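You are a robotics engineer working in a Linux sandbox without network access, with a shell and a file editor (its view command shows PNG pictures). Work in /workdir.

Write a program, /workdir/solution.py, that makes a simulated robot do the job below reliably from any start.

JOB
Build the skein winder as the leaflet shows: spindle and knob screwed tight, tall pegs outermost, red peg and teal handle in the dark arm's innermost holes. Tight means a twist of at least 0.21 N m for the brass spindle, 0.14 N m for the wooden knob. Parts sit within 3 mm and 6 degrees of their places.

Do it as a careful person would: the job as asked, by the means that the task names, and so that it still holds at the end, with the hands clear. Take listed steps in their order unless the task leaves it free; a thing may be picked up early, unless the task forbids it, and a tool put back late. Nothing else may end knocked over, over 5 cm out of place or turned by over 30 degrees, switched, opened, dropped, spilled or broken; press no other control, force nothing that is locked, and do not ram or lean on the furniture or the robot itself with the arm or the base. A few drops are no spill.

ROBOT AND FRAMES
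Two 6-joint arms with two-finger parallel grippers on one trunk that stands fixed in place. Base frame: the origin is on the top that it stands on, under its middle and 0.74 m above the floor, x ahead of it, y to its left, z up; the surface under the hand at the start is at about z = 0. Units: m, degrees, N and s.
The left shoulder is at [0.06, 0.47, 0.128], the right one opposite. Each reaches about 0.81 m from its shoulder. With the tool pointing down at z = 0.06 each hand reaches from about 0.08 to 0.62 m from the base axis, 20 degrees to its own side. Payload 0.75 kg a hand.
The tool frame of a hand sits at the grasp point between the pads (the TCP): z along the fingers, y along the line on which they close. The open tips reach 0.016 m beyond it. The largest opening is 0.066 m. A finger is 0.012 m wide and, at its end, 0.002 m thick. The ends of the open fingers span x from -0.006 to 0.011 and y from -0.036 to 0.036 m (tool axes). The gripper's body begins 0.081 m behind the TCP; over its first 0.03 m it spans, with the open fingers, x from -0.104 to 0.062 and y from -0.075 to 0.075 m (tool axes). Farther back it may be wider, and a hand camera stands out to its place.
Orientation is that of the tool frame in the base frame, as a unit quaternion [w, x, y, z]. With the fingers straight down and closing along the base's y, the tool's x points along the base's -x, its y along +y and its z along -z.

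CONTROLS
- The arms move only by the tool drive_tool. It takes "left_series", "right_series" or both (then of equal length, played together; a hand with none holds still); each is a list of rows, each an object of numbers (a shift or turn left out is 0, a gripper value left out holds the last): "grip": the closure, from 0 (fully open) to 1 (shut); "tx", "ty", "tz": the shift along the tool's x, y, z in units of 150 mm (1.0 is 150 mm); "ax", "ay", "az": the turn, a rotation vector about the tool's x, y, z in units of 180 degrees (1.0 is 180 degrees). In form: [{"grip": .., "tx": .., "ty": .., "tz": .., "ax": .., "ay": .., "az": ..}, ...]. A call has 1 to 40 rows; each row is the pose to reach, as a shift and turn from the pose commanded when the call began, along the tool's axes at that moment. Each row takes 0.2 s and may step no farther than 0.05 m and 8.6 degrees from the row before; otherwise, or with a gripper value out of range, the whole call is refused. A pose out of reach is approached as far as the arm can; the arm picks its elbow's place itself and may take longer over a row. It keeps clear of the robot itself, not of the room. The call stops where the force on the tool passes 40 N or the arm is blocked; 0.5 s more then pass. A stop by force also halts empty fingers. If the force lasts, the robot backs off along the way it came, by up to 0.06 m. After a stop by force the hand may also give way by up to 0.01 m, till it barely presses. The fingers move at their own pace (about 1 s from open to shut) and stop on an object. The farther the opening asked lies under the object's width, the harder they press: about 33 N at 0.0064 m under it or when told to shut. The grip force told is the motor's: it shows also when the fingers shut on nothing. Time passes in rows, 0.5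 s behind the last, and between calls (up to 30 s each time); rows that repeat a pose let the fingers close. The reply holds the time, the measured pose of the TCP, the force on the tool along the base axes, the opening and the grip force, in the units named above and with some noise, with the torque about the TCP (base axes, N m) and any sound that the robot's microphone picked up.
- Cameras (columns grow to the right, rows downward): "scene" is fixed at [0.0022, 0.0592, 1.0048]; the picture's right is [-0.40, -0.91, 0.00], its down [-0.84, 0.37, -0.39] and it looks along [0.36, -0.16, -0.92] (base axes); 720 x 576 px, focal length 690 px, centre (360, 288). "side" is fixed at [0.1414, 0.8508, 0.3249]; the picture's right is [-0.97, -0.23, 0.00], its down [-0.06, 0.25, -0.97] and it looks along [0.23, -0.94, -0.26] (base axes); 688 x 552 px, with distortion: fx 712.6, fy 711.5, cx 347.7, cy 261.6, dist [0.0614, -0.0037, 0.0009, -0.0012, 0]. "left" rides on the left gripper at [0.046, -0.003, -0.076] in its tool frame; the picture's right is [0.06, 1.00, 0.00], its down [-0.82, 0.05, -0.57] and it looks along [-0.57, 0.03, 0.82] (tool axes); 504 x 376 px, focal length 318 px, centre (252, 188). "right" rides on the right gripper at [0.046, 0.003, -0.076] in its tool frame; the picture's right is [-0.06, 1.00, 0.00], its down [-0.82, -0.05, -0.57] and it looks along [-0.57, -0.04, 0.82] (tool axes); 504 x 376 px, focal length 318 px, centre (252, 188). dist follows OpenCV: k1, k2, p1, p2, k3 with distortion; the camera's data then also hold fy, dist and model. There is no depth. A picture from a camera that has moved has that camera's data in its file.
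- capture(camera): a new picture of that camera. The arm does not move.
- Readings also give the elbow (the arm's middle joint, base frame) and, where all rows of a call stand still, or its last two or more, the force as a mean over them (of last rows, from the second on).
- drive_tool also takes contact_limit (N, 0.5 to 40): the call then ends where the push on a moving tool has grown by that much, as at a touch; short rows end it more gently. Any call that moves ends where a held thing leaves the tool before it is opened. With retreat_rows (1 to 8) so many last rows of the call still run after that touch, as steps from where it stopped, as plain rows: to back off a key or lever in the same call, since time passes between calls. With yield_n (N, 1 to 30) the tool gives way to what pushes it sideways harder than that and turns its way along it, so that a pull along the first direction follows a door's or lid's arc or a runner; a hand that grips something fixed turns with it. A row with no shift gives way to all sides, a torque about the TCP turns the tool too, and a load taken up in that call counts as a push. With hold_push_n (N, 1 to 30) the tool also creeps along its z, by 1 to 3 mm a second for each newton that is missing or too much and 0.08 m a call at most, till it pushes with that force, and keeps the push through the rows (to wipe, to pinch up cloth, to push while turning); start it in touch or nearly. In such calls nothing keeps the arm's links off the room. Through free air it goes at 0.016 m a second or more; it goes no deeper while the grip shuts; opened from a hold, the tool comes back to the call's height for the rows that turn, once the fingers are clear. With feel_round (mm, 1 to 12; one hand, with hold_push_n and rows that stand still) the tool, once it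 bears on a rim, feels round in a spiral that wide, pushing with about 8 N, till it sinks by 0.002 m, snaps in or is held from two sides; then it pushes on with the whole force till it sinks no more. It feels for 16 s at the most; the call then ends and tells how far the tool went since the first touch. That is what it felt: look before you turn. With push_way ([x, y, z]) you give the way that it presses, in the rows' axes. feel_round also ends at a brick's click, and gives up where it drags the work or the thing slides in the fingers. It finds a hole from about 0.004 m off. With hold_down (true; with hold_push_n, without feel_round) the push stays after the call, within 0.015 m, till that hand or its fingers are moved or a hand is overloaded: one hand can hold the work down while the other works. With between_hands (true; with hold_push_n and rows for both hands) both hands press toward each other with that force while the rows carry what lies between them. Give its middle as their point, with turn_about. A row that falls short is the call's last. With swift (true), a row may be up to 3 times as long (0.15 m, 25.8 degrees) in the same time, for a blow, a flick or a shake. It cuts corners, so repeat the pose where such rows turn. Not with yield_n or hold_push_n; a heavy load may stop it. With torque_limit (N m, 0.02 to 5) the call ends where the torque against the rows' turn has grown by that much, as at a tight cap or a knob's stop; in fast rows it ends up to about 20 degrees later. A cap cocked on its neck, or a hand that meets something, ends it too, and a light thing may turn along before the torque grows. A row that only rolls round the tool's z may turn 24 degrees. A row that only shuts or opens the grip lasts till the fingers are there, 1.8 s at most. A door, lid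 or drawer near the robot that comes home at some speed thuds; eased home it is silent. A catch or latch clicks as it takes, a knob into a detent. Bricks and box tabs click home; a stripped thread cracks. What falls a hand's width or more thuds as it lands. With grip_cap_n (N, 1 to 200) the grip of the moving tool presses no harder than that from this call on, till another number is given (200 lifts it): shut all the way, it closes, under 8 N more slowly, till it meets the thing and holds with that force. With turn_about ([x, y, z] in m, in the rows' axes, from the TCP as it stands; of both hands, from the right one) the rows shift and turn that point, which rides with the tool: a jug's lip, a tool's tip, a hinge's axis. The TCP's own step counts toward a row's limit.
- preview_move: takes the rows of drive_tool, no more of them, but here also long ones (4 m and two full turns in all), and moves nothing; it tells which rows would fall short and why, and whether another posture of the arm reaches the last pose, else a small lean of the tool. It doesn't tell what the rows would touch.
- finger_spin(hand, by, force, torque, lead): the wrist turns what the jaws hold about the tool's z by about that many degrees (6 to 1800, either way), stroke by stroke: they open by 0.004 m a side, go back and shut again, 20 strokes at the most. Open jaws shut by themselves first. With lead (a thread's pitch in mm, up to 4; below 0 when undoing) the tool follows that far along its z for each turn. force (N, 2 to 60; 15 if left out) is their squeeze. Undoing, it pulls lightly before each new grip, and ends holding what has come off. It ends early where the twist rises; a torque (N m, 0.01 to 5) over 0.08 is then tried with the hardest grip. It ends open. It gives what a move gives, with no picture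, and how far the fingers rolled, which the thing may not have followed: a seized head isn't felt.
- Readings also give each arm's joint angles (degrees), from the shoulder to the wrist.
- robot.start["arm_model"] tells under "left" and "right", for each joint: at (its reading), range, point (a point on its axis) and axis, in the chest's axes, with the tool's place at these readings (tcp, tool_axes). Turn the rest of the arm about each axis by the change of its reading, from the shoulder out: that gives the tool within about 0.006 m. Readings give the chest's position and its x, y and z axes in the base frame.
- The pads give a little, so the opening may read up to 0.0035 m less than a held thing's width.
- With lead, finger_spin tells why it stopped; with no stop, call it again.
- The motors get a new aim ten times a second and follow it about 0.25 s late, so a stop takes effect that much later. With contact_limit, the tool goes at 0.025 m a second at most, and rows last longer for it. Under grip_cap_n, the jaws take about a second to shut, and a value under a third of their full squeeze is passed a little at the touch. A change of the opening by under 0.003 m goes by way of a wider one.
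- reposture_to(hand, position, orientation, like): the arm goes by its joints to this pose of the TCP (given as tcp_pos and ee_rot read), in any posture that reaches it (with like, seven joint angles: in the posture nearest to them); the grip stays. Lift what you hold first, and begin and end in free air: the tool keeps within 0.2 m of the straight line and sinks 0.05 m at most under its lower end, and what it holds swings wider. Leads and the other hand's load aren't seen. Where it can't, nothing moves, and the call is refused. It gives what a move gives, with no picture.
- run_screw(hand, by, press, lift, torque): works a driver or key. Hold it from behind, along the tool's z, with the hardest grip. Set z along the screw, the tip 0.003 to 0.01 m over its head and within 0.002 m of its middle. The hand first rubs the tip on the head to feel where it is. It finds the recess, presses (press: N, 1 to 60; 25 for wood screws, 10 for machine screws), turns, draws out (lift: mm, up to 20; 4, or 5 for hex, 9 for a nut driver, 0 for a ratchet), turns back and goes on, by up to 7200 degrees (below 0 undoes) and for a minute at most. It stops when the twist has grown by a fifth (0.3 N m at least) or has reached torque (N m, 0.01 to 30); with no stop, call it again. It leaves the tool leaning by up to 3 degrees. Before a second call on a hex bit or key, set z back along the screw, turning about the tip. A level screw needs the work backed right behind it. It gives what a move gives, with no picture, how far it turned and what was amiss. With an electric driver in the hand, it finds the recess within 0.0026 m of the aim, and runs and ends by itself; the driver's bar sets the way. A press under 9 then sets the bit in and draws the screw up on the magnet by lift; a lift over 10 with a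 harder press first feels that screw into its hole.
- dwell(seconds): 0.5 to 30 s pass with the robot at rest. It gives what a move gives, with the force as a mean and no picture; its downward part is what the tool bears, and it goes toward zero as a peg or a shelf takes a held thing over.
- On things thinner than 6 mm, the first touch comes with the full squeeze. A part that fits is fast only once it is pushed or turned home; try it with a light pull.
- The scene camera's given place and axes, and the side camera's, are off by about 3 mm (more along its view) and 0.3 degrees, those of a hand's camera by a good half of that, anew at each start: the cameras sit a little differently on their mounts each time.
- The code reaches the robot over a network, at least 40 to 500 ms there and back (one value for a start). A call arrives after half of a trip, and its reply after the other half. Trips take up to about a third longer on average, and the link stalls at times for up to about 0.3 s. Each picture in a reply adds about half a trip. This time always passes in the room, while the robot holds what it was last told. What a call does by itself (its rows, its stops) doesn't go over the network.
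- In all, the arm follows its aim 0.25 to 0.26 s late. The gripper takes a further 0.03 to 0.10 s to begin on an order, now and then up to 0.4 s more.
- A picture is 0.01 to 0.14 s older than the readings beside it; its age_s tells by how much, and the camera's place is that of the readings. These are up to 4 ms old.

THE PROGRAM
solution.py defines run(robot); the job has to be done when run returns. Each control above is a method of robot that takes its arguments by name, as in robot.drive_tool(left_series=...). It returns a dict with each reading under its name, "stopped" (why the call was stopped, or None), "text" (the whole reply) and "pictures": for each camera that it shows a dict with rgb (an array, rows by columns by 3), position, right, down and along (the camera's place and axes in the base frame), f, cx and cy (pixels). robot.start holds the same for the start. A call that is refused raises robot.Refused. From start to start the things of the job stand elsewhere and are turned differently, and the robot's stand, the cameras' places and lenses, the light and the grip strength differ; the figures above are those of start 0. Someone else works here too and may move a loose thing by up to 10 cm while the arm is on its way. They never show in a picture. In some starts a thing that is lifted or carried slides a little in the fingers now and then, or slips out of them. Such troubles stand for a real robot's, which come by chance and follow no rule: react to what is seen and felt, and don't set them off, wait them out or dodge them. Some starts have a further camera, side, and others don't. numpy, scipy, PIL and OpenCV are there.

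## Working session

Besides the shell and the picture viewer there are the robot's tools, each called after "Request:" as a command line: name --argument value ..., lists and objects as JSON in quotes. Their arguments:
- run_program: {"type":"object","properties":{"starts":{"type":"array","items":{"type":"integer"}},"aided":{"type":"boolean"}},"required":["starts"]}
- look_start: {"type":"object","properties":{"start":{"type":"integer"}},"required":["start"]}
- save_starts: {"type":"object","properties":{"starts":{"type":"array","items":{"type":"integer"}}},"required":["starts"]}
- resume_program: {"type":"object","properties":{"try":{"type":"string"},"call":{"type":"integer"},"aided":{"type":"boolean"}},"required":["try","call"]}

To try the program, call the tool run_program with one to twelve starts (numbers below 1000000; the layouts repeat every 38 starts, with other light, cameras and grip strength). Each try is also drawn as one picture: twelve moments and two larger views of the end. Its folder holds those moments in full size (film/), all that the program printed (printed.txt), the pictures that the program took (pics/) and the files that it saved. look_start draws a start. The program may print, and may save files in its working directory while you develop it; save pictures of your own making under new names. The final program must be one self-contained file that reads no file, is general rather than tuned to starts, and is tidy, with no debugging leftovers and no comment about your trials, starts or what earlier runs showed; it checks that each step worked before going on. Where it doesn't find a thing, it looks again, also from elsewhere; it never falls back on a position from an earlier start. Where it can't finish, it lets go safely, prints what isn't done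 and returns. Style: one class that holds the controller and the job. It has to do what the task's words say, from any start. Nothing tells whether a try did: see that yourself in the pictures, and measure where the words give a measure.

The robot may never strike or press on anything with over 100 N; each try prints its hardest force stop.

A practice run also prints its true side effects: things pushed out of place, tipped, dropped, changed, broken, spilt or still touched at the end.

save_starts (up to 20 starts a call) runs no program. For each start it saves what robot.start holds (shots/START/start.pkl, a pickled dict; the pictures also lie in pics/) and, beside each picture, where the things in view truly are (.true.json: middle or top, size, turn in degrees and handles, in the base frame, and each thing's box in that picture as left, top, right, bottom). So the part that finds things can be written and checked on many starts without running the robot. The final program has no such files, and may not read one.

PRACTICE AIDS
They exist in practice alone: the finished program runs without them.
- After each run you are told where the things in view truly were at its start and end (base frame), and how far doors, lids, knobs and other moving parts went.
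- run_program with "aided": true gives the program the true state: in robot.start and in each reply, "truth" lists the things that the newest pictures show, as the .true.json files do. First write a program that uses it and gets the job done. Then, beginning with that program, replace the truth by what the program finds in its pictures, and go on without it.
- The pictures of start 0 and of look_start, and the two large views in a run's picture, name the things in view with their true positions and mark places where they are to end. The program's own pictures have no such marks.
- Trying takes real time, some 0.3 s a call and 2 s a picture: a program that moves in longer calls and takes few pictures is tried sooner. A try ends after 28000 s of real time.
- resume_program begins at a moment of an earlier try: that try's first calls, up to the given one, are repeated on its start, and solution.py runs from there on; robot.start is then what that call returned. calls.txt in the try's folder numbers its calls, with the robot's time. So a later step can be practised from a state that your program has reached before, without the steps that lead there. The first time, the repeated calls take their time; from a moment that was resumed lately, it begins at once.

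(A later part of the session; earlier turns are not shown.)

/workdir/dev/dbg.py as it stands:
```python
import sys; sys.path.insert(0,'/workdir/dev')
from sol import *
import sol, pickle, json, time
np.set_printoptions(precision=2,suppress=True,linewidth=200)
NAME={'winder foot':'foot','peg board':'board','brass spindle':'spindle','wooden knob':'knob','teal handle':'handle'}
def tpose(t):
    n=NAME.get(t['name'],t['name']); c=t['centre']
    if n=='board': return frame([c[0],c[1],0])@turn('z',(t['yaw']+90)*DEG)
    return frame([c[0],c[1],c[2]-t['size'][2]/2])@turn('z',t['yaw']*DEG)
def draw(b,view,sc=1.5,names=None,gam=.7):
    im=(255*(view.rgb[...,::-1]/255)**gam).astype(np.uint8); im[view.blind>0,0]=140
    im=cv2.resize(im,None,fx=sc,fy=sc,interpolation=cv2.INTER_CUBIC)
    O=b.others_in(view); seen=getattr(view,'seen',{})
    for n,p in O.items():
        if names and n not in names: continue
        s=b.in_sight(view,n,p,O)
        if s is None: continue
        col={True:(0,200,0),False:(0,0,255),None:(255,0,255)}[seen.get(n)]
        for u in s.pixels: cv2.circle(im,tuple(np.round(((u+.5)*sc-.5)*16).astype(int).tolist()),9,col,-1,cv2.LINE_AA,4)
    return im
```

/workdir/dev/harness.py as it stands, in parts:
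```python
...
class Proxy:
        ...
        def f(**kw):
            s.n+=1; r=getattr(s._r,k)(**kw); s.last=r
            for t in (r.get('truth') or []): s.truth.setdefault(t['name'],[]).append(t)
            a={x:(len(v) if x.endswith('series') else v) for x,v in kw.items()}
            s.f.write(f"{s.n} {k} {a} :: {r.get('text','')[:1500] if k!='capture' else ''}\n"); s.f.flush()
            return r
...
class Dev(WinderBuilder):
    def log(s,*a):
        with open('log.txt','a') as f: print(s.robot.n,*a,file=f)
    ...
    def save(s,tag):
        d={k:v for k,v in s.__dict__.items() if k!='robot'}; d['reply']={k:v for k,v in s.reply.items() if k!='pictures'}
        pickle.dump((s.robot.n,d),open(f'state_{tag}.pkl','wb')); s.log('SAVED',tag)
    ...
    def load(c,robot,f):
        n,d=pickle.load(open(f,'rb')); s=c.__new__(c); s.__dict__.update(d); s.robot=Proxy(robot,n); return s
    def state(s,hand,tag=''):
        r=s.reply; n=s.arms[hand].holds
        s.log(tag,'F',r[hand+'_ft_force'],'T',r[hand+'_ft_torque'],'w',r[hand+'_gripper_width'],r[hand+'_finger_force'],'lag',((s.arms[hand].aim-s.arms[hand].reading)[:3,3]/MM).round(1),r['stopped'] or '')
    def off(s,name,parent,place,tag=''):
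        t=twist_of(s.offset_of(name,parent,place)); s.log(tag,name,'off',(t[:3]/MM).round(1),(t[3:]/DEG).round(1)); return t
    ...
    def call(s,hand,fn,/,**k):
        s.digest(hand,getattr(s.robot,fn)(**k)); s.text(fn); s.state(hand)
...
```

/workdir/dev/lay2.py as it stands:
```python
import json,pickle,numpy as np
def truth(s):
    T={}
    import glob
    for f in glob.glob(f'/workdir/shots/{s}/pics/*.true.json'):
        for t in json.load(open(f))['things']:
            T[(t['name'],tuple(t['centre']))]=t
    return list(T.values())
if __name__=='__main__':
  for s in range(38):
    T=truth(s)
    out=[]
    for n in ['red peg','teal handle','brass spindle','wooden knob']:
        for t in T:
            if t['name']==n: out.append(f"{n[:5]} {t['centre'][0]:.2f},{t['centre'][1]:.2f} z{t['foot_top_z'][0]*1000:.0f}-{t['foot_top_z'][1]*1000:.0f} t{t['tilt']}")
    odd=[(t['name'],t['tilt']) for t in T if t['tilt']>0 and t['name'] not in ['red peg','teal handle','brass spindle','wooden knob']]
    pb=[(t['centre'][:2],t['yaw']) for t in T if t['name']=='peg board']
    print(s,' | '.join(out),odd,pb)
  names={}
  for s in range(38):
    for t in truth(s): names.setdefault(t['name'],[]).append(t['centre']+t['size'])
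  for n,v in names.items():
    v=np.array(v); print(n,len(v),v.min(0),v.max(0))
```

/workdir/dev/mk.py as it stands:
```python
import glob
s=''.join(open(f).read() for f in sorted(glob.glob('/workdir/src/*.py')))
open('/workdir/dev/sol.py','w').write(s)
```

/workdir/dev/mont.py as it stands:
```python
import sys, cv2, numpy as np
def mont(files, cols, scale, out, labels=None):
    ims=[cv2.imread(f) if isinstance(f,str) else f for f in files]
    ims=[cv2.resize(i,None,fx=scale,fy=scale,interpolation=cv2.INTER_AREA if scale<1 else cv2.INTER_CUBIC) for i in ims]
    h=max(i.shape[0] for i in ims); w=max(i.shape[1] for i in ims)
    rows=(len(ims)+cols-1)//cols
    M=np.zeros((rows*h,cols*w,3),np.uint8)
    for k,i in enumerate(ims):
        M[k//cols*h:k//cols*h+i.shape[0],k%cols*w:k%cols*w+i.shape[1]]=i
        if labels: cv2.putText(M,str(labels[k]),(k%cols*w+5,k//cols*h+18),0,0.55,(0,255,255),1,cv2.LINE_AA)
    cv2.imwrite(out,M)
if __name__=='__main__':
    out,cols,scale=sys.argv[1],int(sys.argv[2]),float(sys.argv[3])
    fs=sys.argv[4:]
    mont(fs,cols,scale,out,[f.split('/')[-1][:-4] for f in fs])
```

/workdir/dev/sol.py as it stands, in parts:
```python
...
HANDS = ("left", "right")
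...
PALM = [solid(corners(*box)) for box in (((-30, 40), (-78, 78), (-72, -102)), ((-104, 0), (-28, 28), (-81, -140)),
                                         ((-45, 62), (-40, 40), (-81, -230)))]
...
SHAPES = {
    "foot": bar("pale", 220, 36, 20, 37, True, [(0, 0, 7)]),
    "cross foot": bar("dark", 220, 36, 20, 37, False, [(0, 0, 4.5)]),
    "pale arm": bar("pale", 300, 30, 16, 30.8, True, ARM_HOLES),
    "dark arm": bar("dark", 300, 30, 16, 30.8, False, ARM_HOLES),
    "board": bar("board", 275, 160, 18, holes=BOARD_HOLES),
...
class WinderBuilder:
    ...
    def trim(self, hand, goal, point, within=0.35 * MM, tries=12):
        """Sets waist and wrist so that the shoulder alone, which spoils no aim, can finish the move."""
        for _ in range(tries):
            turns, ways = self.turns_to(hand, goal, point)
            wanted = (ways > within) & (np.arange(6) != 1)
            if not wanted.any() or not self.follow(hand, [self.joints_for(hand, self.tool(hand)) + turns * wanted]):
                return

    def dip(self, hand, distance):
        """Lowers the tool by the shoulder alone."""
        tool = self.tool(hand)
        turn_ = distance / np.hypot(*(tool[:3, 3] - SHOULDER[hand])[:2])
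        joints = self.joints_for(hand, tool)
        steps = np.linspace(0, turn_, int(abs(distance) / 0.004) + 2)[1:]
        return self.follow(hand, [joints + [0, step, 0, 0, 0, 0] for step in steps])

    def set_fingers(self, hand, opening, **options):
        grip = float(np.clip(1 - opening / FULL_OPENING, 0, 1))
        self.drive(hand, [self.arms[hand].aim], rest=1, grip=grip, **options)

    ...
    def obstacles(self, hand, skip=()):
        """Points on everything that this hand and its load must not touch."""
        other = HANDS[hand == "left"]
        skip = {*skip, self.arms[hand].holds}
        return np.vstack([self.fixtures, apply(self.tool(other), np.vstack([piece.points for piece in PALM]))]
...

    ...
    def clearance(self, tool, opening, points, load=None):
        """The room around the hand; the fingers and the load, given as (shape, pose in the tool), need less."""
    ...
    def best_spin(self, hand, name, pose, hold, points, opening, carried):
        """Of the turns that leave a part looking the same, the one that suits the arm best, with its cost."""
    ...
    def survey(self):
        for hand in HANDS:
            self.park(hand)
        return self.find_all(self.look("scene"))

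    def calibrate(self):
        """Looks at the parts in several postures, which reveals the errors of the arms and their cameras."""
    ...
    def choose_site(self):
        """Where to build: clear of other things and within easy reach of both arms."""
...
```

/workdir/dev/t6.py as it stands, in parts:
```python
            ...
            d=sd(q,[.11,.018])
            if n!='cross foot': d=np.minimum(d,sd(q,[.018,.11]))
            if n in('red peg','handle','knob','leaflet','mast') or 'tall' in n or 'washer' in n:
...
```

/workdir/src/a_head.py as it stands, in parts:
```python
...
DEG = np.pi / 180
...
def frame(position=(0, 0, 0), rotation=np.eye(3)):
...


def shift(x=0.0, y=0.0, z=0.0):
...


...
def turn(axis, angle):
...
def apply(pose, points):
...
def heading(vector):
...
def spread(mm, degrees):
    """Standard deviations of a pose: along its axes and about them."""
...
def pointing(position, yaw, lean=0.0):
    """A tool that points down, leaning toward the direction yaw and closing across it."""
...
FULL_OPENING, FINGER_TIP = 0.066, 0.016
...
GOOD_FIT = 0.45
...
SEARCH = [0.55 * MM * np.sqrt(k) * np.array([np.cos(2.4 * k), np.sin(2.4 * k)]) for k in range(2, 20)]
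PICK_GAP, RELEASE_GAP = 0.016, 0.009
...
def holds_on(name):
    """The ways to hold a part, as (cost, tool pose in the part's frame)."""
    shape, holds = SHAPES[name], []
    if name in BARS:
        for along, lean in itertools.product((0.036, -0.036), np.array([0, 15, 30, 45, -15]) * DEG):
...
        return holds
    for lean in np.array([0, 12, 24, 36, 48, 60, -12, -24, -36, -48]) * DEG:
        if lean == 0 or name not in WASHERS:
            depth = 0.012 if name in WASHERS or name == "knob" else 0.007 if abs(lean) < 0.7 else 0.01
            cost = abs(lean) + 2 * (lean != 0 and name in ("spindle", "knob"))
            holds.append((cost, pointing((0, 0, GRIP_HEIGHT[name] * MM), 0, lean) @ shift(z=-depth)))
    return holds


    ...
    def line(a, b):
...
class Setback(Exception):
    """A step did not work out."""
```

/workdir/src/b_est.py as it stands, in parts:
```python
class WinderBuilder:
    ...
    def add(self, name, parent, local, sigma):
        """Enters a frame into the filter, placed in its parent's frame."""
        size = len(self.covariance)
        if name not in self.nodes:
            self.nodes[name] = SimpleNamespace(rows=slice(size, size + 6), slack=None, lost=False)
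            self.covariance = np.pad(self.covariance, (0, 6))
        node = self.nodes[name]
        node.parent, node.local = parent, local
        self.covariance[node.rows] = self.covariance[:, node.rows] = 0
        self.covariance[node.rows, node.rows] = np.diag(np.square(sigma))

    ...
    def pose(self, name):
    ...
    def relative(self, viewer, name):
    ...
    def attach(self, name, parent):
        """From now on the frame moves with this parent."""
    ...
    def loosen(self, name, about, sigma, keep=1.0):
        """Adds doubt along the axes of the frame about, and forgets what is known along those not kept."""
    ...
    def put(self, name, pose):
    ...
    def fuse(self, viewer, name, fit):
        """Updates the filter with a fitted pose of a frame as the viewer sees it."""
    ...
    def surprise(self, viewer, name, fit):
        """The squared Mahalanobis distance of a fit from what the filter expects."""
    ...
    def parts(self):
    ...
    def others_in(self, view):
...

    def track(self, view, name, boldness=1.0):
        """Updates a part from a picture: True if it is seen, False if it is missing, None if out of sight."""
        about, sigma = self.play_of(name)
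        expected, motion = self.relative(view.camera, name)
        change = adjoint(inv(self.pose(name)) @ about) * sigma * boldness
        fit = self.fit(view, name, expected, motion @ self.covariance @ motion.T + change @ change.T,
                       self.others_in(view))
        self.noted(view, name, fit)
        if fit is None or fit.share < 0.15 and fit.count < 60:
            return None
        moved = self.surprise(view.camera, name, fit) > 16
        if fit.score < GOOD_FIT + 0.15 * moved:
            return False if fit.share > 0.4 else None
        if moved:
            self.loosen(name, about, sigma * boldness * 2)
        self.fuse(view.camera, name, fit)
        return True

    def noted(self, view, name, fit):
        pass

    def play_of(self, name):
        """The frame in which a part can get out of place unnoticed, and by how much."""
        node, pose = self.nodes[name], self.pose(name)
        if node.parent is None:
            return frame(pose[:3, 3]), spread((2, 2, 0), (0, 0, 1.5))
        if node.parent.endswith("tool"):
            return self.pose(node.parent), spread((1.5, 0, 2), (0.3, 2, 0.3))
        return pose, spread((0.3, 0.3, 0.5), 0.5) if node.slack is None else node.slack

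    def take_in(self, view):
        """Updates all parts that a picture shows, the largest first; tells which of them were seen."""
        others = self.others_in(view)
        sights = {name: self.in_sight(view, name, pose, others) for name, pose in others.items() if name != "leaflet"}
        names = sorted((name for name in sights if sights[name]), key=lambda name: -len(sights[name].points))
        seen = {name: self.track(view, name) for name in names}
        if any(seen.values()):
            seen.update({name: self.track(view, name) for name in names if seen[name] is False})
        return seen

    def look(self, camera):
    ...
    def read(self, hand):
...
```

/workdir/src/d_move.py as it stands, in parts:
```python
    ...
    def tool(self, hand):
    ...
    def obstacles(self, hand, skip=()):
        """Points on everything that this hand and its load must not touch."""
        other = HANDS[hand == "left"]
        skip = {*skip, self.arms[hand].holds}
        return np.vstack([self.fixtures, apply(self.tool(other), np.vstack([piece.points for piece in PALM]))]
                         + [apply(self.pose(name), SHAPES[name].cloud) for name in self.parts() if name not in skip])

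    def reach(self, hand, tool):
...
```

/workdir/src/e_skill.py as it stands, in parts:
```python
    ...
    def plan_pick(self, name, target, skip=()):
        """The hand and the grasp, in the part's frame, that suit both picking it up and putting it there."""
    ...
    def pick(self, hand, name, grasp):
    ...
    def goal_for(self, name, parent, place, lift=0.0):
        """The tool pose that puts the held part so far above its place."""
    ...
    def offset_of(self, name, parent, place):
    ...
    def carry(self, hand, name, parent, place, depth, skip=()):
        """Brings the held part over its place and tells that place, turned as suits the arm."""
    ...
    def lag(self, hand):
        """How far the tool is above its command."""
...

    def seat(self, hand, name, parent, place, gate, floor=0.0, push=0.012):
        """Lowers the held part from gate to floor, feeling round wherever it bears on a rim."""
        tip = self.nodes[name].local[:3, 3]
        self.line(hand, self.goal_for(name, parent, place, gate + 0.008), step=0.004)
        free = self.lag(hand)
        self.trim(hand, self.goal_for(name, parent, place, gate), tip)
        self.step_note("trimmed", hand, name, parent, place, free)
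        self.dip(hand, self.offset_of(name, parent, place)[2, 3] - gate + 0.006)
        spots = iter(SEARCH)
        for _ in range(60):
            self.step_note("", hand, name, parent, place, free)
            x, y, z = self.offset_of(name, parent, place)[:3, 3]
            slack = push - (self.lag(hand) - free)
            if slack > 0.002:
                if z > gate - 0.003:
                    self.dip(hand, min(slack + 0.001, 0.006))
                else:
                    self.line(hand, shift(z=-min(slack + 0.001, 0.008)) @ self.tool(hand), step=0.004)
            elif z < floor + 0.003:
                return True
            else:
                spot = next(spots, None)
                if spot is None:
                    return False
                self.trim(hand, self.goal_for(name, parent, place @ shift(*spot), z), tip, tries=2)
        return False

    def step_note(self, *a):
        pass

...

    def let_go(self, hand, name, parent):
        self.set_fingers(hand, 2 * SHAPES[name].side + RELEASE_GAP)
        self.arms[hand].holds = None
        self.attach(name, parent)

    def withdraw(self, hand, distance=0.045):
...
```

```bash
cd /workdir/dev; cat t6.py | head -30; cat >> harness.py <<'E'
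def guarded(body):
    def run(robot):
        b=Dev(Proxy(robot))
        try: body(b)
        except Exception as e:
            b.log('EXC',repr(e),' < '.join(f'{f.name}:{f.lineno}' for f in traceback.extract_tb(e.__traceback__)[::-1][:4])); b.save('exc')
    return run
def offline(path):
    n,d=pickle.load(open(path,'rb')); s=Dev.__new__(Dev); s.__dict__.update(d); s.robot=SimpleNamespace(n=n); return s
E
grep -n "start_job\|def run" -A1 ../runs/015_start4/solution.py | head -3; python3 - <<'E'
from harness import *
b=offline('/workdir/runs/015_start4/state_cal.pkl')
site=b.choose_site(); print(site[:3,3],heading(site[:3,0])/DEG)
b.put('foot',shift(.209,-.025)@turn('z',50*DEG))
n='cross foot'; T=b.pose('foot')@turn('z',np.pi/2)
for hand in HANDS:
    here,there=b.obstacles(hand,[n]),b.obstacles(hand,[n,'foot'])
    for c,h in holds_on(n)[:6]:
        print(hand,h[:3,3],b.best_spin(hand,n,b.pose(n),h,here,.052,False),b.best_spin(hand,n,T,h,there,.045,True), b.clearance(T@h,.045,there),b.clearance(shift(z=.04)@T@h,.045,there,(SHAPES[n],inv(h))))
E
```

```text
from dbg import *
from lay2 import truth
def layout(st):
    P={}; k=0; w=0
    for t in truth(st):
        n=NAME.get(t['name'],t['name']).replace('skein winder ','')
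        if n in BARS: P[n]=tpose(t)
        if n in SMALL_PARTS: P[n]=frame([*t['centre'][:2],0])
        if n=='tall peg': k+=1; P[f'tall peg {k}']=frame([*t['centre'][:2],.007])
        if n=='nylon washer': w+=1; P[['first washer','second washer'][w-1]]=frame([*t['centre'][:2],.026])
    a=np.mean([P[n][:3,3] for n in WASHERS],0); b=np.mean([P[n][:3,3] for n in TALL_PEGS],0); yaw=heading(b-a)
    P['board']=frame([*a[:2],0])@turn('z',yaw)@shift(.101)
    P['leaflet']=shift(.52,-.02)@SHAPES['leaflet'].rests[0]
    return P
def sd(pts,half): # distance of 2d points from a centred box
    return np.linalg.norm(np.maximum(abs(pts)-half,0),axis=-1).min(-1)
if __name__=='__main__':
  for st in range(38):
    P=layout(st); C={n:apply(p,SHAPES[n].cloud) for n,p in P.items()}; C['mast']=column(0,0,.04,.3)
    sites=grid((.15,-.14),(.42,.14),.01); dr=np.linalg.norm(sites-SHOULDER['right'][:2],axis=1); dl=np.linalg.norm(sites-SHOULDER['left'][:2],axis=1)
    ok=(dr<.54)&(dl<.62); sites=sites[ok]; dr=dr[ok]; dl=dl[ok]; best=None
    for yaw in np.arange(0,180,10)*DEG:
        R=turn('z',yaw)[:2,:2]; cl={}
        for n,c in C.items():
            if n=='foot': continue
            c=c[::2] if len(c)>100 else c
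            q=(c[None,:,:2]-sites[:,None])@R
            d=sd(q,[.11,.018])
            if n!='cross foot': d=np.minimum(d,sd(q,[.018,.11]))
            if n in('red peg','handle','knob','leaflet','mast') or 'tall' in n or 'washer' in n:
15:def run(robot):
16-    b=Dev(Proxy(robot))
[ 0.23 -0.03  0.  ] 40.0
left [0.04 0.   0.02] (np.float64(0.10828105191842184), np.float64(0.0)) (np.float64(0.6286128374647013), np.float64(0.0)) 0.040944429428187074 0.0451889506715859
left [0.04 0.   0.02] (np.float64(0.19454866545772165), np.float64(0.0)) (np.float64(0.5625909742866939), np.float64(3.141592653589793)) 0.026097418634483026 0.0451889506715859
left [0.04 0.   0.02] (np.float64(0.5970486627874985), np.float64(0.0)) (np.float64(0.45361656061218736), np.float64(3.141592653589793)) 0.01651701212748484 0.026935877721736168
left [0.04 0.   0.02] (np.float64(0.9890897313422318), np.float64(3.141592653589793)) (np.float64(0.9386135277185184), np.float64(3.141592653589793)) 0.0038139766705375874 0.01795075408983665
left [0.04 0.   0.02] (np.float64(0.13030569503053793), np.float64(0.0)) (np.float64(0.6399980260006028), np.float64(0.0)) 0.04295203843048538 0.04518895067158588
left [-0.04  0.    0.02] (np.float64(0.15203292090638054), np.float64(0.0)) (np.float64(0.1606867790245545), np.float64(3.141592653589793)) 0.012944429428187076 0.03274744417469519
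right [0.04 0.   0.02] (inf, 0) (np.float64(0.2807773456247769), np.float64(0.0)) 0.040944429428187074 0.0451889506715859
right [0.04 0.   0.02] (inf, 0) (np.float64(0.6107459271826432), np.float64(0.0)) 0.026097418634483026 0.0451889506715859
right [0.04 0.   0.02] (inf, 0) (np.float64(0.7402504529557783), np.float64(3.141592653589793)) 0.01651701212748484 0.026935877721736168
right [0.04 0.   0.02] (inf, 0) (np.float64(0.8561916695935499), np.float64(3.141592653589793)) 0.0038139766705375874 0.01795075408983665
right [0.04 0.   0.02] (inf, 0) (np.float64(0.30338340763999), np.float64(0.0)) 0.04295203843048538 0.04518895067158588
right [-0.04  0.    0.02] (inf, 0) (np.float64(0.5089093554794868), np.float64(3.141592653589793)) 0.012944429428187076 0.03274744417469519
```

```bash
cd /workdir; python3 - <<'E'
p='src/d_move.py'; s=open(p).read()
s=s.replace('''        other = HANDS[hand == "left"]
        skip = {*skip, self.arms[hand].holds}
        return np.vstack([self.fixtures, apply(self.tool(other), np.vstack([piece.points for piece in PALM]))]
                         + [apply(self.pose(name), SHAPES[name].cloud) for name in self.parts() if name not in skip])
''','''        skip = {*skip, self.arms[hand].holds}
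        return np.vstack([self.fixtures]
                         + [apply(self.pose(name), SHAPES[name].cloud) for name in self.parts() if name not in skip])
''')
open(p,'w').write(s)
s=open('solution.py').read()
s=s.replace('''def run(robot):
    b=Dev(Proxy(robot))
''','''@guarded
def run(b):
''')
open('solution.py','w').write(s)
E
cd dev; python3 mk.py
```

```text
(no output)
```

Request:
run_program --starts '[4]' --aided true

```text
start 4: the program ran to its end; ended at 377 s after 288 calls; force stops 0; side effects: winder cross is still touched; picture: runs/019_start4/film.png
truly, at the start (base frame, m): winder foot middle [0.356, 0.017, 0.01], turned 179.0 degrees; cross foot middle [0.373, 0.125, 0.01], turned -21.0 degrees; nylon washer middle [0.227, -0.241, 0.028], turned -95.0 degrees; nylon washer middle [0.221, -0.311, 0.028], turned -95.0 degrees; pale arm middle [0.331, 0.236, 0.008], turned -4.0 degrees; dark arm middle [0.433, 0.331, 0.008], turned 2.0 degrees; tall peg middle [0.441, -0.238, 0.057], turned -95.0 degrees; tall peg middle [0.436, -0.293, 0.057], turned -95.0 degrees; tall peg middle [0.432, -0.348, 0.057], turned -95.0 degrees; tall peg middle [0.377, -0.288, 0.057], turned -95.0 degrees; red peg middle [0.459, -0.055, 0.024], turned 87.0 degrees; teal handle middle [0.22, -0.125, 0.034], turned 71.0 degrees; brass spindle middle [0.229, 0.117, 0.034], turned -81.0 degrees; wooden knob middle [0.441, -0.142, 0.01], turned 117.0 degrees; peg board middle [0.324, -0.284, 0.013], turned -95.0 degrees; skein winder leaflet middle [0.639, -0.033, 0.133], turned -93.0 degrees
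truly, at the end (base frame, m): winder foot middle [0.214, -0.019, 0.019], turned 49.0 degrees; cross foot middle [0.21, -0.022, 0.033], turned -40.0 degrees; nylon washer middle [0.227, -0.241, 0.028], turned -95.0 degrees; nylon washer middle [0.221, -0.311, 0.028], turned -95.0 degrees; pale arm middle [0.331, 0.236, 0.008], turned -4.0 degrees; dark arm middle [0.433, 0.331, 0.008], turned 2.0 degrees; tall peg middle [0.441, -0.238, 0.057], turned -95.0 degrees; tall peg middle [0.436, -0.293, 0.057], turned -95.0 degrees; tall peg middle [0.432, -0.348, 0.057], turned -95.0 degrees; tall peg middle [0.377, -0.288, 0.057], turned -95.0 degrees; red peg middle [0.459, -0.055, 0.024], turned 87.0 degrees; teal handle middle [0.22, -0.125, 0.034], turned 71.0 degrees; brass spindle middle [0.229, 0.117, 0.034], turned -81.0 degrees; wooden knob middle [0.441, -0.142, 0.01], turned 117.0 degrees; peg board middle [0.324, -0.284, 0.013], turned -95.0 degrees; skein winder leaflet middle [0.639, -0.033, 0.133], turned -93.0 degrees
```

```bash
cd /workdir; W=170 dev/lg 019 45
```

```text
52 LOOK right [-0.5 -0.3 0.2] fot:0.82/0 crt:0.82/2
52 PART cross foot left [-0.04 0. 0.02] [ 0. 0. -1.]
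57 LOOK left [0.4 0.1 0. ] crt:0.95/0 pam:0.94/1
64 LOOK left [ 0.6 0.1 -0.2] crt:0.96/1 pam:0.97/0
64 F [1.0, -0.8, -5.2] T [-0.19, -0.04, 0.0] w 0.0356 32.7 lag [ 2.5 -2.5 9.8] 
66 LOOK left [ 0.5 0.2 -0. ] crt:0.97/710 fot?:0.87/5 bod?:0.95/1
79 . trimmed [ 1. -1.4 16.3] [-0.2 -0.6 0.1] pre 1 Fz -3.3
80 . [-1.2 1.2 3. ] [ 0.9 0.7 -0.1] pre 11 Fz -0.7
80 SEAT True 14 cross foot off [-1.2 1.2 3. ] [ 0.9 0.7 -0.1]
82 LOOK left [ 0.3 -0.2 0.2] crt:0.97/3 fot?:0.60/6 bod?:0.95/2 knb:0.69/0
89 . trimmed [ 2. -1. 19.9] [-0.5 -0.8 0.1] pre -3 Fz 2.6
90 . [-1.6 1.7 5.8] [0.6 0.7 0.2] pre 0 Fz 0.1
91 . [-0.9 1. -0.4] [0.5 0.7 0.2] pre 2 Fz 3.2
92 . [-0.4 0.7 -0.7] [0.4 0.4 0.2] pre 9 Fz 18.5
92 SEAT True 10 cross foot off [-0.4 0.7 -0.7] [0.4 0.4 0.2]
94 LOOK left [0.8 0.2 0. ] crt:0.94/11 fot?:0.34/10
107 . trimmed [ 2.1 -0.5 19.9] [-0.2 -0.6 0.4] pre -0 Fz 0.5
108 . [ 1. -0.3 15.4] [ 0.2 -0.1 0.4] pre 11 Fz 9.3
110 . [ 0.5 -0.2 14.5] [ 0.3 -0.1 0.3] pre 11 Fz 9.6
112 . [-0.6 -0.3 14.1] [0.6 0.3 0. ] pre 10 Fz 9.3
114 . [-1.5 -0.3 13.9] [ 0.7 0.5 -0.2] pre 10 Fz 8.9
116 . [-0.4 -0.5 14.1] [ 0.6 0.4 -0.2] pre 10 Fz 13.6
118 . [-0. -0.9 14.1] [ 0.6 0.3 -0.4] pre 10 Fz 10.9
120 . [-0.2 -0.6 14.1] [0.6 0.3 0. ] pre 10 Fz 8.7
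122 . [ 0.1 -0.7 14.1] [0.5 0.2 0. ] pre 10 Fz 11.9
124 . [-0. -0.5 13.9] [0.4 0.4 0.1] pre 10 Fz 8.6
126 . [-0.1 -0.2 13.8] [0.4 0.4 0.3] pre 10 Fz 13.5
128 . [ 0.2 -0.1 13.8] [0.2 0.5 0. ] pre 10 Fz 10.5
130 . [-0.1 0.4 13.7] [ 0.4 0.6 -0.1] pre 10 Fz 8.7
132 . [ 0.1 0.4 13.4] [ 0.3 0.8 -0.4] pre 10 Fz 16.4
134 . [ 0.4 0.7 13.6] [ 0.5 0.6 -0.2] pre 10 Fz 10.6
136 . [-0.4 3.4 6.8] [0.9 1. 0.6] pre 4 Fz 4.1
137 . [0.3 2.4 6. ] [0.7 0.7 0.2] pre 9 Fz 14.2
139 . [1.8 1.2 6. ] [0.4 0.3 0.3] pre 9 Fz 11.4
141 . [0.6 1.3 6. ] [0.7 0.3 0.3] pre 9 Fz 8.1
143 . [ 1.9 -0.9 6.4] [ 0.4 -0.2 -0.1] pre 9 Fz 11.9
145 . [-1.2 -1. 5.9] [ 0.9 0.4 -0. ] pre 9 Fz 8.6
145 SEAT False 51 cross foot off [-1.2 -1. 5.9] [ 0.9 0.4 -0. ]
147 LOOK left [0.3 0.4 0.2] crt:0.95/609 fot?:0.64/6
156 . trimmed [ 1.8 -1.3 21.6] [-0.6 -0.4 -0.2] pre -1 Fz 0.4
157 . [ 0.3 -0.8 9.6] [ 0.1 0.6 -0.2] pre 6 Fz 4.9
158 . [ 0.3 -0.9 9.1] [ 0.2 0.7 -0.2] pre 9 Fz 10.4
158 . [ 0.3 -0.9 9.1] [ 0.2 0.7 -0.2] pre 9 Fz 10.4
160 . [ 0.1 -0.8 8.8] [ 0.3 0.8 -0.2] pre 9 Fz 8.5
162 . [-0. -0.6 8.7] [ 0.3 1.1 -0.3] pre 9 Fz 5.9
164 . [-0.1 -0.7 8.6] [ 0.3 1.2 -0.3] pre 9 Fz 11.3
166 . [-0.4 -0.3 8.7] [ 0.2 1.4 -0.4] pre 9 Fz 6.2
168 . [-0.5 0.2 8.6] [0.3 1.5 0.2] pre 9 Fz 10.7
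170 . [-0.2 -0.1 7.2] [0.1 1.3 0.4] pre 8 Fz 11.5
172 . [-0. -0. 6.9] [ 0.2 1.4 -0.4] pre 8 Fz 8.2
174 . [0.1 0.2 7. ] [0.2 1.3 0.3] pre 8 Fz 10.9
176 . [ 0.3 -0. 6.8] [ 0.1 1.4 -0.4] pre 8 Fz 7.1
178 . [0.1 0.4 7. ] [ 0.3 1.3 -0.1] pre 8 Fz 8.2
180 . [0.3 0.7 6.9] [0.2 1.4 0.8] pre 8 Fz 11.6
182 . [0.3 0.3 6.6] [ 0.2 1.4 -0.3] pre 7 Fz 8.0
184 . [-0.5 1.2 6.7] [0.5 1.4 0.6] pre 8 Fz 10.3
186 . [0.5 0.1 6.5] [ 0.3 1.3 -0.1] pre 7 Fz 9.2
188 . [ 0.5 -0. 6.4] [ 0.2 1.2 -0.4] pre 7 Fz 7.6
190 . [0.2 0.2 6.4] [0.3 1.2 0.2] pre 7 Fz 9.5
192 . [-0.1 0.1 6.3] [ 0.4 1.3 -0.5] pre 7 Fz 5.9
192 SEAT False 45 cross foot off [-0.1 0.1 6.3] [ 0.4 1.3 -0.5]
194 LOOK left [ 0.3 -0.2 0.5] crt:0.91/1266 fot?:0.25/8
201 . trimmed [ 1.7 -1.4 21.6] [-0.6 -0.5 -0. ] pre -0 Fz -0.5
202 . [ 1.8 -1.1 14.8] [-0.3 0.1 -0.2] pre 11 Fz 11.9
204 . [ 1.6 -1.1 14.6] [-0.2 0.4 -0.2] pre 10 Fz 10.2
206 . [-1.1 -1.2 14.1] [ 0.1 1. -0.4] pre 10 Fz 9.8
208 . [-2.8 -0.7 13.4] [ 0.2 1.5 -0.1] pre 10 Fz 10.8
210 . [ 1.3 -0.8 14.2] [-0.3 0.8 0.4] pre 11 Fz 14.7
212 . [-0.7 1. 13.6] [-0.1 1.5 -0.2] pre 10 Fz 8.6
214 . [-0.9 1.2 13.4] [-0. 1.6 -0.2] pre 10 Fz 14.8
216 . [ 0.5 0.3 13.4] [-0.4 1.2 -0.1] pre 10 Fz 13.4
218 . [ 0.7 0.4 13.6] [-0.2 1. 0. ] pre 10 Fz 9.4
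220 . [ 0.7 0.4 13.7] [0. 0.8 0.1] pre 10 Fz 14.9
222 . [ 0.6 0.3 13.6] [0. 0.8 0.1] pre 10 Fz 12.6
224 . [-1.6 0.4 13.1] [0.3 1.3 0.2] pre 9 Fz 8.6
226 . [ 0.7 -0. 13.4] [-0. 0.9 -0.1] pre 10 Fz 13.0
228 . [-1.6 -0.2 13. ] [ 0.2 1.4 -0.3] pre 9 Fz 7.9
230 . [-0.2 -0.1 13.2] [0.2 1. 0.1] pre 10 Fz 12.2
232 . [ 0.5 -0.9 13.2] [-0.2 0.8 -0.2] pre 10 Fz 12.7
234 . [-1.4 -0.9 12.8] [0.1 1.1 0.1] pre 9 Fz 7.5
236 . [ 0.4 -0.8 12.9] [-0.3 0.8 0.2] pre 10 Fz 12.9
238 . [ 0.5 -1.1 12.9] [-0.5 0.9 -0. ] pre 9 Fz 9.4
238 SEAT False 44 cross foot off [ 0.5 -1.1 12.9] [-0.5 0.9 -0. ]
240 LOOK left [0.6 0.3 0.1] crt:0.83/2678 fot?:0.25/8
248 . trimmed [ 2.1 -1.4 21.5] [-0.4 -0.5 -0.1] pre -1 Fz -0.1
249 . [ 1.9 -1.8 15.6] [-0.1 -0.1 -0.2] pre 11 Fz 8.6
251 . [-2.6 -1.9 13.6] [ 0.2 1.1 -0.7] pre 8 Fz 8.0
253 . [-0.7 -1.6 13.9] [ 0. 1.1 -0.3] pre 9 Fz 9.7
255 . [ 0.1 -0.5 13.8] [ 0. 1. -0.] pre 8 Fz 6.8
257 . [ 0.1 -0.5 13.7] [-0.1 1.1 -0.1] pre 9 Fz 11.9
259 . [-0.3 0.7 13.4] [ 0. 1.4 -0.1] pre 8 Fz 6.6
261 . [-0.3 0.8 13.3] [ 0. 1.4 -0.1] pre 8 Fz 12.6
263 . [ 0.1 0.7 13.3] [-0.1 1.4 -0.1] pre 9 Fz 11.7
265 . [ 0.4 0.5 13.4] [-0.2 1.2 -0.1] pre 8 Fz 12.9
267 . [ 0.3 0.2 13.7] [-0.2 1.1 -0.2] pre 10 Fz 13.5
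269 . [ 0.6 0.2 13.8] [-0.2 1. -0.2] pre 9 Fz 12.2
271 . [ 0.5 0.3 13.8] [-0.1 0.9 0.2] pre 9 Fz 10.3
273 . [ 0.5 0.4 13.9] [0.2 0.8 0.3] pre 10 Fz 14.0
275 . [-0.7 0.4 13.4] [0.2 1.2 0.1] pre 8 Fz 7.9
277 . [-0.3 0.1 7.7] [0.6 1. 0.3] pre 3 Fz 4.4
278 . [ 0.1 -0.1 6.8] [0.3 1. 0.2] pre 8 Fz 10.4
280 . [ 0.1 -0.1 6.6] [0.3 1. 0.2] pre 8 Fz 8.2
282 . [-0.8 0.2 6.3] [ 0.3 1.3 -0.3] pre 7 Fz 7.4
283 . [-0.9 0.3 6. ] [ 0.2 1.4 -0.3] pre 12 Fz 9.3
285 . [-0.9 0.4 5.4] [ 0.2 1.4 -0.4] pre 14 Fz 17.2
287 . [-0.5 0.2 5.5] [-0. 1.2 -0.3] pre 13 Fz 18.2
287 SEAT False 47 cross foot off [-0.5 0.2 5.5] [-0. 1.2 -0.3]
288 EXC Setback('cross foot') put_in:13 < run:25 < run:55
288 SAVED exc
```

```bash
cd /workdir/runs/019_start4; python3 ../../dev/mont.py ../../dev/v.png 3 0.62 o_0057_left.jpg o_0064_left.jpg o_0066_left.jpg o_0082_left.jpg o_0094_left.jpg o_0147_left.jpg
```

```text
(no output)
```

View /workdir/dev/v.png

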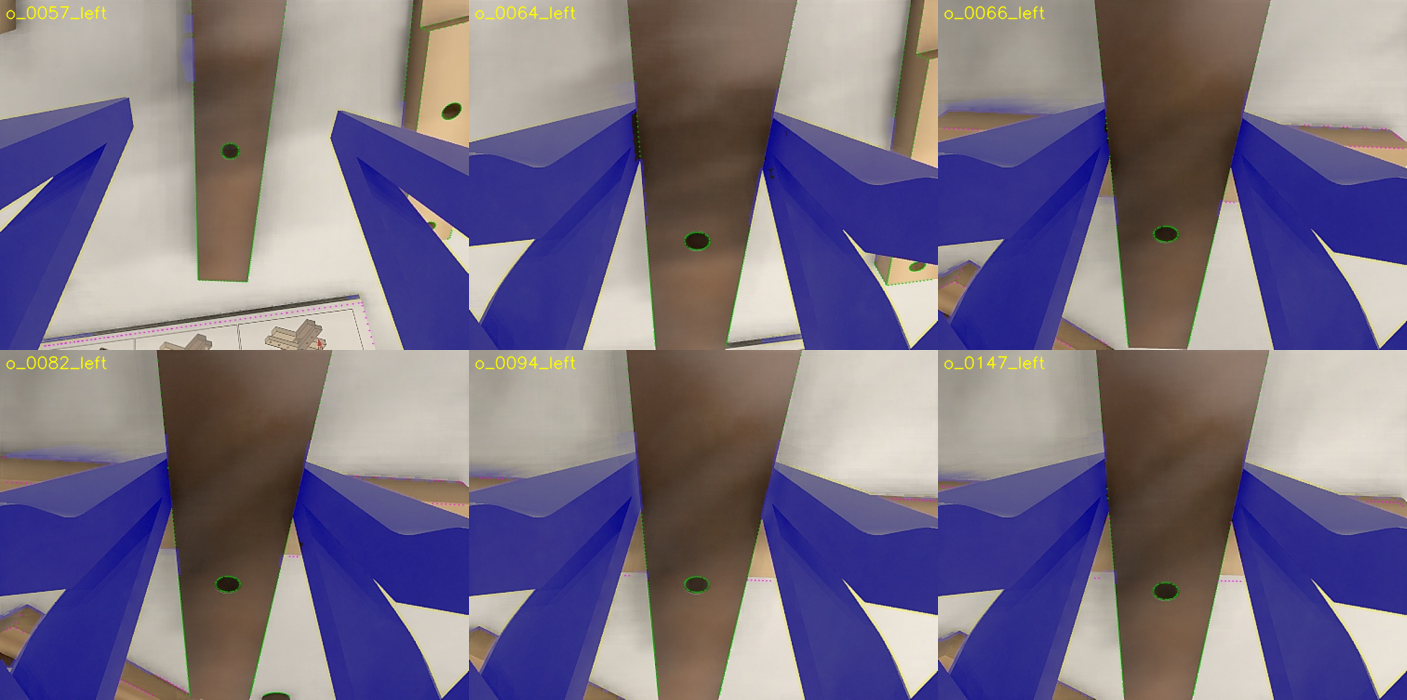

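```bash
cd /workdir/runs/019_start4; grep -v -E '^(left|right|chest)' calls.log | grep -v -E '^[0-9]+ (drive_tool|capture)' | sort | uniq -c | head; grep -i -E 'sound|click|thud' calls.log | head -5; python3 - <<'E'
import pickle
n,d=pickle.load(open('state_exc.pkl','rb')); print([k for k in d['reply']])
E
```

```text
['stopped', 'text', 't', 'left_tcp_pos', 'left_ee_rot', 'left_ft_force', 'left_ft_torque', 'left_gripper_width', 'left_finger_force', 'left_joint angles', 'left_elbow', 'right_tcp_pos', 'right_ee_rot', 'right_ft_force', 'right_ft_torque', 'right_gripper_width', 'right_finger_force', 'right_joint angles', 'right_elbow', "left joints allow a turn about the tool's z of", 'chest position', 'chest axes', 'truth']
```

View /workdir/runs/019_start4/film.png

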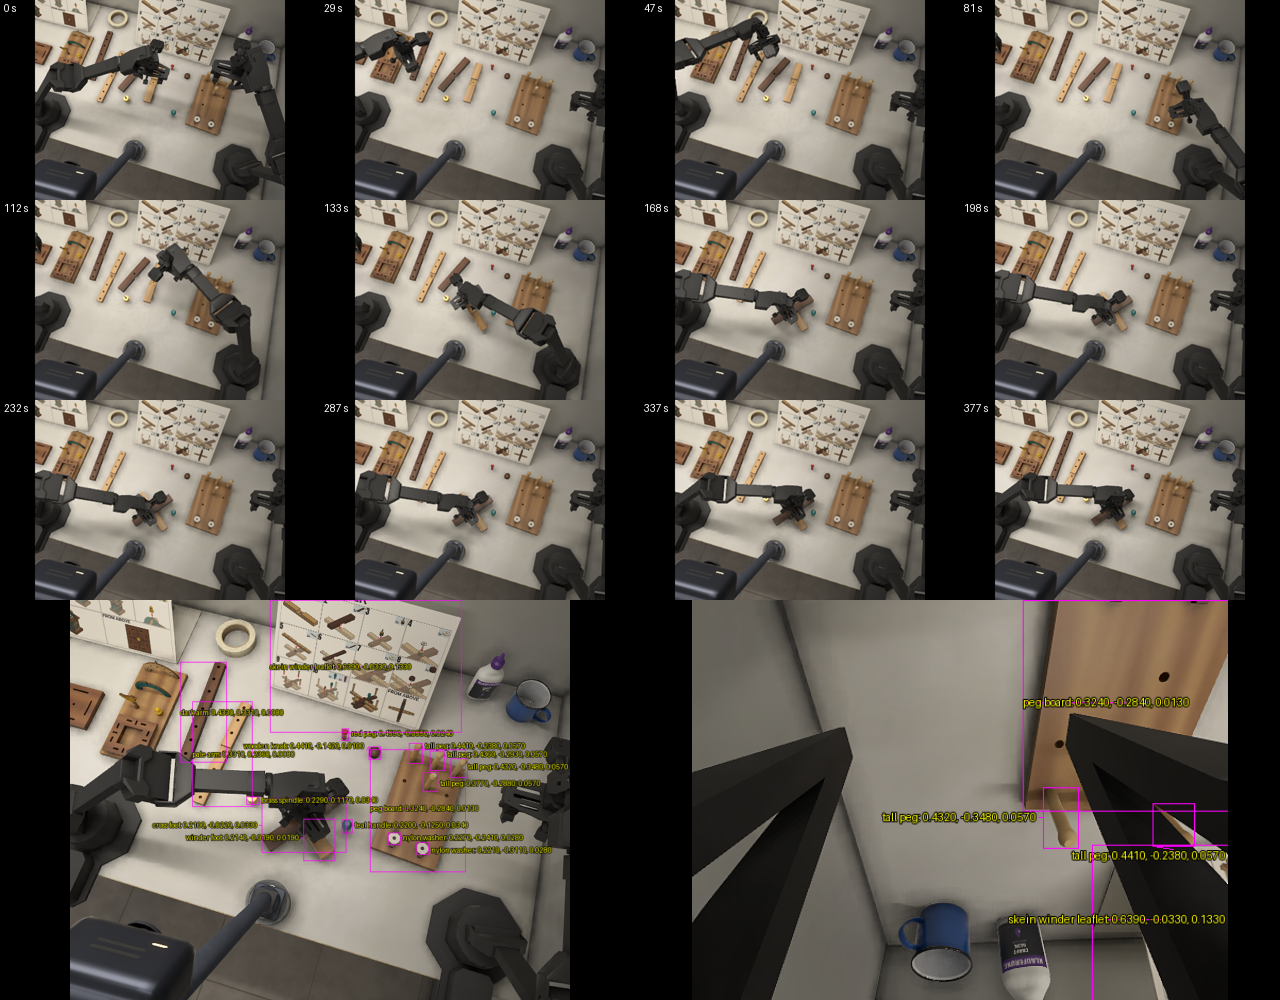

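```bash
cd /workdir/runs/019_start4; ls film | tail -4; python3 - <<'E'
import cv2,glob,numpy as np,pickle
fs=sorted(glob.glob('film/*scene*')) or sorted(glob.glob('film/*'))
ims=[cv2.resize(cv2.imread(f)[260:420,270:470],None,fx=2.3,fy=2.3,interpolation=cv2.INTER_CUBIC) for f in fs[6:12]]
cv2.imwrite('../../dev/v.png',np.vstack([np.hstack(ims[:3]),np.hstack(ims[3:6])]))
n,d=pickle.load(open('state_exc.pkl','rb')); print([t for t in d['reply']['truth'] if 'foot' in t['name']])
E
```

```text
08_232s.png
09_287s.png
10_337s.png
11_377s.png
[{'name': 'winder foot', 'centre': [0.214, -0.019, 0.019], 'size': [0.22, 0.036, 0.02], 'yaw': 49.0, 'tilt': 5, 'foot_top_z': [0.0, 0.038]}, {'name': 'cross foot', 'centre': [0.21, -0.022, 0.033], 'size': [0.22, 0.036, 0.02], 'yaw': -40.0, 'tilt': 6, 'foot_top_z': [0.01, 0.055]}]
```

View /workdir/dev/v.png

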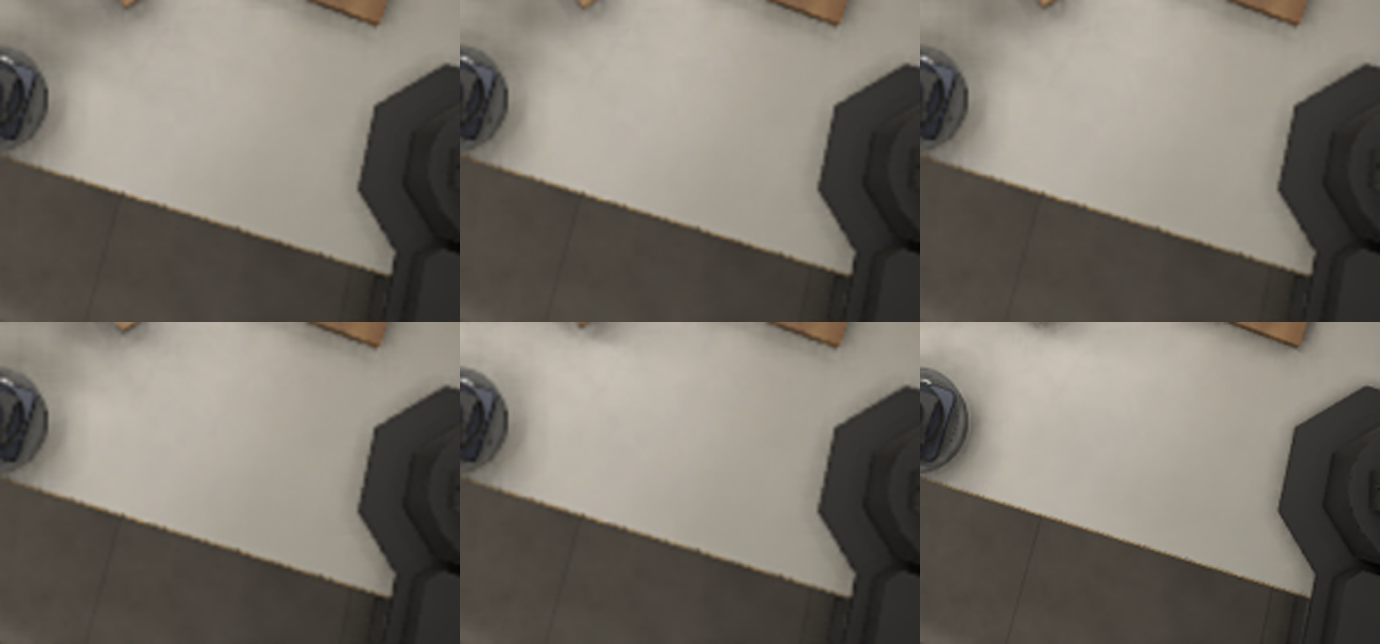

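```bash
cd /workdir; python3 - <<'E'
p='src/b_est.py'; s=open(p).read()
a=s.index('    def track('); b=s.index('    def take_in(')
s=s[:a]+'''    def track(self, view, name, boldness=1.0):
        """Updates a part from a picture: True if it is seen, False if it is missing, None if out of sight."""
        known = self.covariance.copy()
        self.shake(name, boldness)
        expected, motion = self.relative(view.camera, name)
        doubt, self.covariance = motion @ self.covariance @ motion.T, known
        fit = self.fit(view, name, expected, doubt, self.others_in(view))
        self.noted(view, name, fit)
        if fit is None or fit.share < 0.15 and fit.count < 40:
            return None
        moved = self.surprise(view.camera, name, fit) > 16
        if fit.score < GOOD_FIT + 0.15 * moved:
            return False if fit.share > 0.4 else None
        if moved:
            self.shake(name, 2 * boldness)
        self.fuse(view.camera, name, fit)
        return True

    def noted(self, view, name, fit):
        pass

    def shake(self, name, boldness=1.0):
        """Allows for the ways in which a part, and all that it rests on, can get out of place unnoticed."""
        node, pose = self.nodes[name], self.pose(name)
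        if node.parent is None:
            self.loosen(name, frame(pose[:3, 3]), spread((2, 2, 0), (0, 0, 1.5)) * boldness)
        elif node.parent.endswith("tool"):
            self.loosen(name, self.pose(node.parent), spread((1.5, 0, 2), (0.3, 2, 0.3)) * boldness)
        else:
            self.loosen(name, pose, spread(0.2, (0.2, 0.2, 3 * boldness if name == "pale arm" else 0.3)))
            self.shake(node.parent, boldness)

'''+s[b:]
s=s.replace('slack=None, ','')
open(p,'w').write(s)
p='src/a_head.py'; s=open(p).read()
s=s.replace('''        for along, lean in itertools.product((0.036, -0.036), np.array([0, 15, 30, 45, -15]) * DEG):
            height = 0.004 + FINGER_TIP * np.cos(lean) + 0.008 * abs(np.sin(lean))
            holds.append((abs(lean) + 0.3 * (along < 0), pointing((along, 0, height), 0, lean)))
''','''        for lean in np.array([0, -15, -30, 15, 30]) * DEG:
            tips = pointing((shape.side + 0.017 + 0.015 * max(lean, 0), 0, 0.003 + 0.008 * abs(np.sin(lean))), 0, lean)
            holds.append((abs(lean) + 2 * max(lean, 0), tips @ shift(z=-FINGER_TIP)))
''')
open(p,'w').write(s)
p='src/e_skill.py'; s=open(p).read()
a=s.index('    def seat('); b=s.index('    def step_note(')
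s=s[:a]+'''    def seat(self, hand, name, parent, place, gate, floor=0.0, push=0.012, strokes=8):
        """Lowers the held part from gate to floor, feeling round wherever it bears on a rim."""
        self.line(hand, self.goal_for(name, parent, place, gate + 0.009), step=0.004)
        free = self.lag(hand)
        self.look(hand)
        tip = self.nodes[name].local[:3, 3]
        self.trim(hand, self.goal_for(name, parent, place, gate), tip)
        self.step_note("trimmed", hand, name, parent, place, free)
        self.dip(hand, self.offset_of(name, parent, place)[2, 3] - gate + 0.002)
        spots = iter(SEARCH[:strokes])
        for _ in range(60):
            self.step_note("", hand, name, parent, place, free)
            z = self.offset_of(name, parent, place)[2, 3]
            slack = push - (self.lag(hand) - free)
            if slack > 0.002:
                if z > gate - 0.002:
                    self.dip(hand, min(slack + 0.001, 0.005))
                else:
                    self.line(hand, shift(z=-min(slack + 0.001, 0.008)) @ self.tool(hand), step=0.004)
            elif z < floor + 0.003:
                return True
            else:
                spot = next(spots, None)
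                if spot is None:
                    return False
                self.trim(hand, self.goal_for(name, parent, place @ shift(*spot), z), tip, tries=3)
        return False

    def mate(self, name, parent, place):
        """The part now sits at its place, and the work may have been pushed about a little."""
        self.add(name, parent, place, spread(0.3, 0.3))
        self.shake(parent)

'''+s[b:]
s=s.replace('''    def let_go(self, hand, name, parent):
        self.set_fingers(hand, 2 * SHAPES[name].side + RELEASE_GAP)
        self.arms[hand].holds = None
        self.attach(name, parent)
''','''    def let_go(self, hand, name, parent):
        self.attach(name, parent)
        self.arms[hand].holds = None
        self.set_fingers(hand, 2 * SHAPES[name].side + RELEASE_GAP)
''')
open(p,'w').write(s)
E
cat > solution.py <<'E'
import sys; sys.path.insert(0,'/workdir/dev')
from harness import *
def put_in(b,n,par,place,gate,floor=0,push=.012,strokes=8):
    skip=b.built
    hand,g=b.plan_pick(n,b.pose(par)@place,skip); b.log('PART',n,hand,g[:3,3],g[:3,2])
    b.pick(hand,n,g); b.look(hand); b.state(hand)
    place=b.carry(hand,n,par,place,gate+.01,skip)
    for k in range(4):
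        b.look(hand); n0=b.robot.n
        ok=b.seat(hand,n,par,place,gate,floor,push,strokes); b.off(n,par,place,f'SEAT {ok} {b.robot.n-n0}')
        if ok: return hand,place
        b.line(hand,shift(z=gate+.02-b.offset_of(n,par,place)[2,3])@b.tool(hand),step=.008,rest=1)
        b.shake(par); b.shake(n)
    raise Setback(n)
def done(b,hand,n,par,place):
    b.let_go(hand,n,par); b.mate(n,par,place); b.built.append(n); b.withdraw(hand); b.look(hand); b.off(n,par,place,'DONE')
    b.log('TRUE',[(t['centre'],t['yaw'],t['tilt']) for t in b.reply['truth'] if NAME.get(t['name'],t['name'])==n])
@guarded
def run(b):
    b.log('missing',b.survey()); b.calibrate(); b.built=['foot']
    site=b.choose_site()
    hand,g=b.plan_pick('foot',site); b.pick(hand,'foot',g)
    place=b.carry(hand,'foot',None,site,0)
    b.line(hand,b.goal_for('foot',None,place,.003)); b.line(hand,b.goal_for('foot',None,place,-.005))
    b.let_go(hand,'foot',None); b.put('foot',place); b.loosen('foot',place,spread((2,2,.05),(.02,.02,1)),0); b.withdraw(hand); b.look(hand)
    n='cross foot'
    hand,place=put_in(b,n,'foot',turn('z',np.pi/2),.01,push=.008,strokes=0); done(b,hand,n,'foot',place)
    n='spindle'; par='cross foot'
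    hand,place=put_in(b,n,par,shift(z=.004),.016,floor=.006)
    b.call(hand,'finger_spin',hand=hand,by=360,lead=1.25,torque=.3); b.off(n,par,place); b.look(hand)
    b.call(hand,'finger_spin',hand=hand,by=1500,lead=1.25,torque=.3); b.off(n,par,place)
    b.shake('foot',3); done(b,hand,n,par,place)
E
cd dev; python3 mk.py
```

```text
(no output)
```

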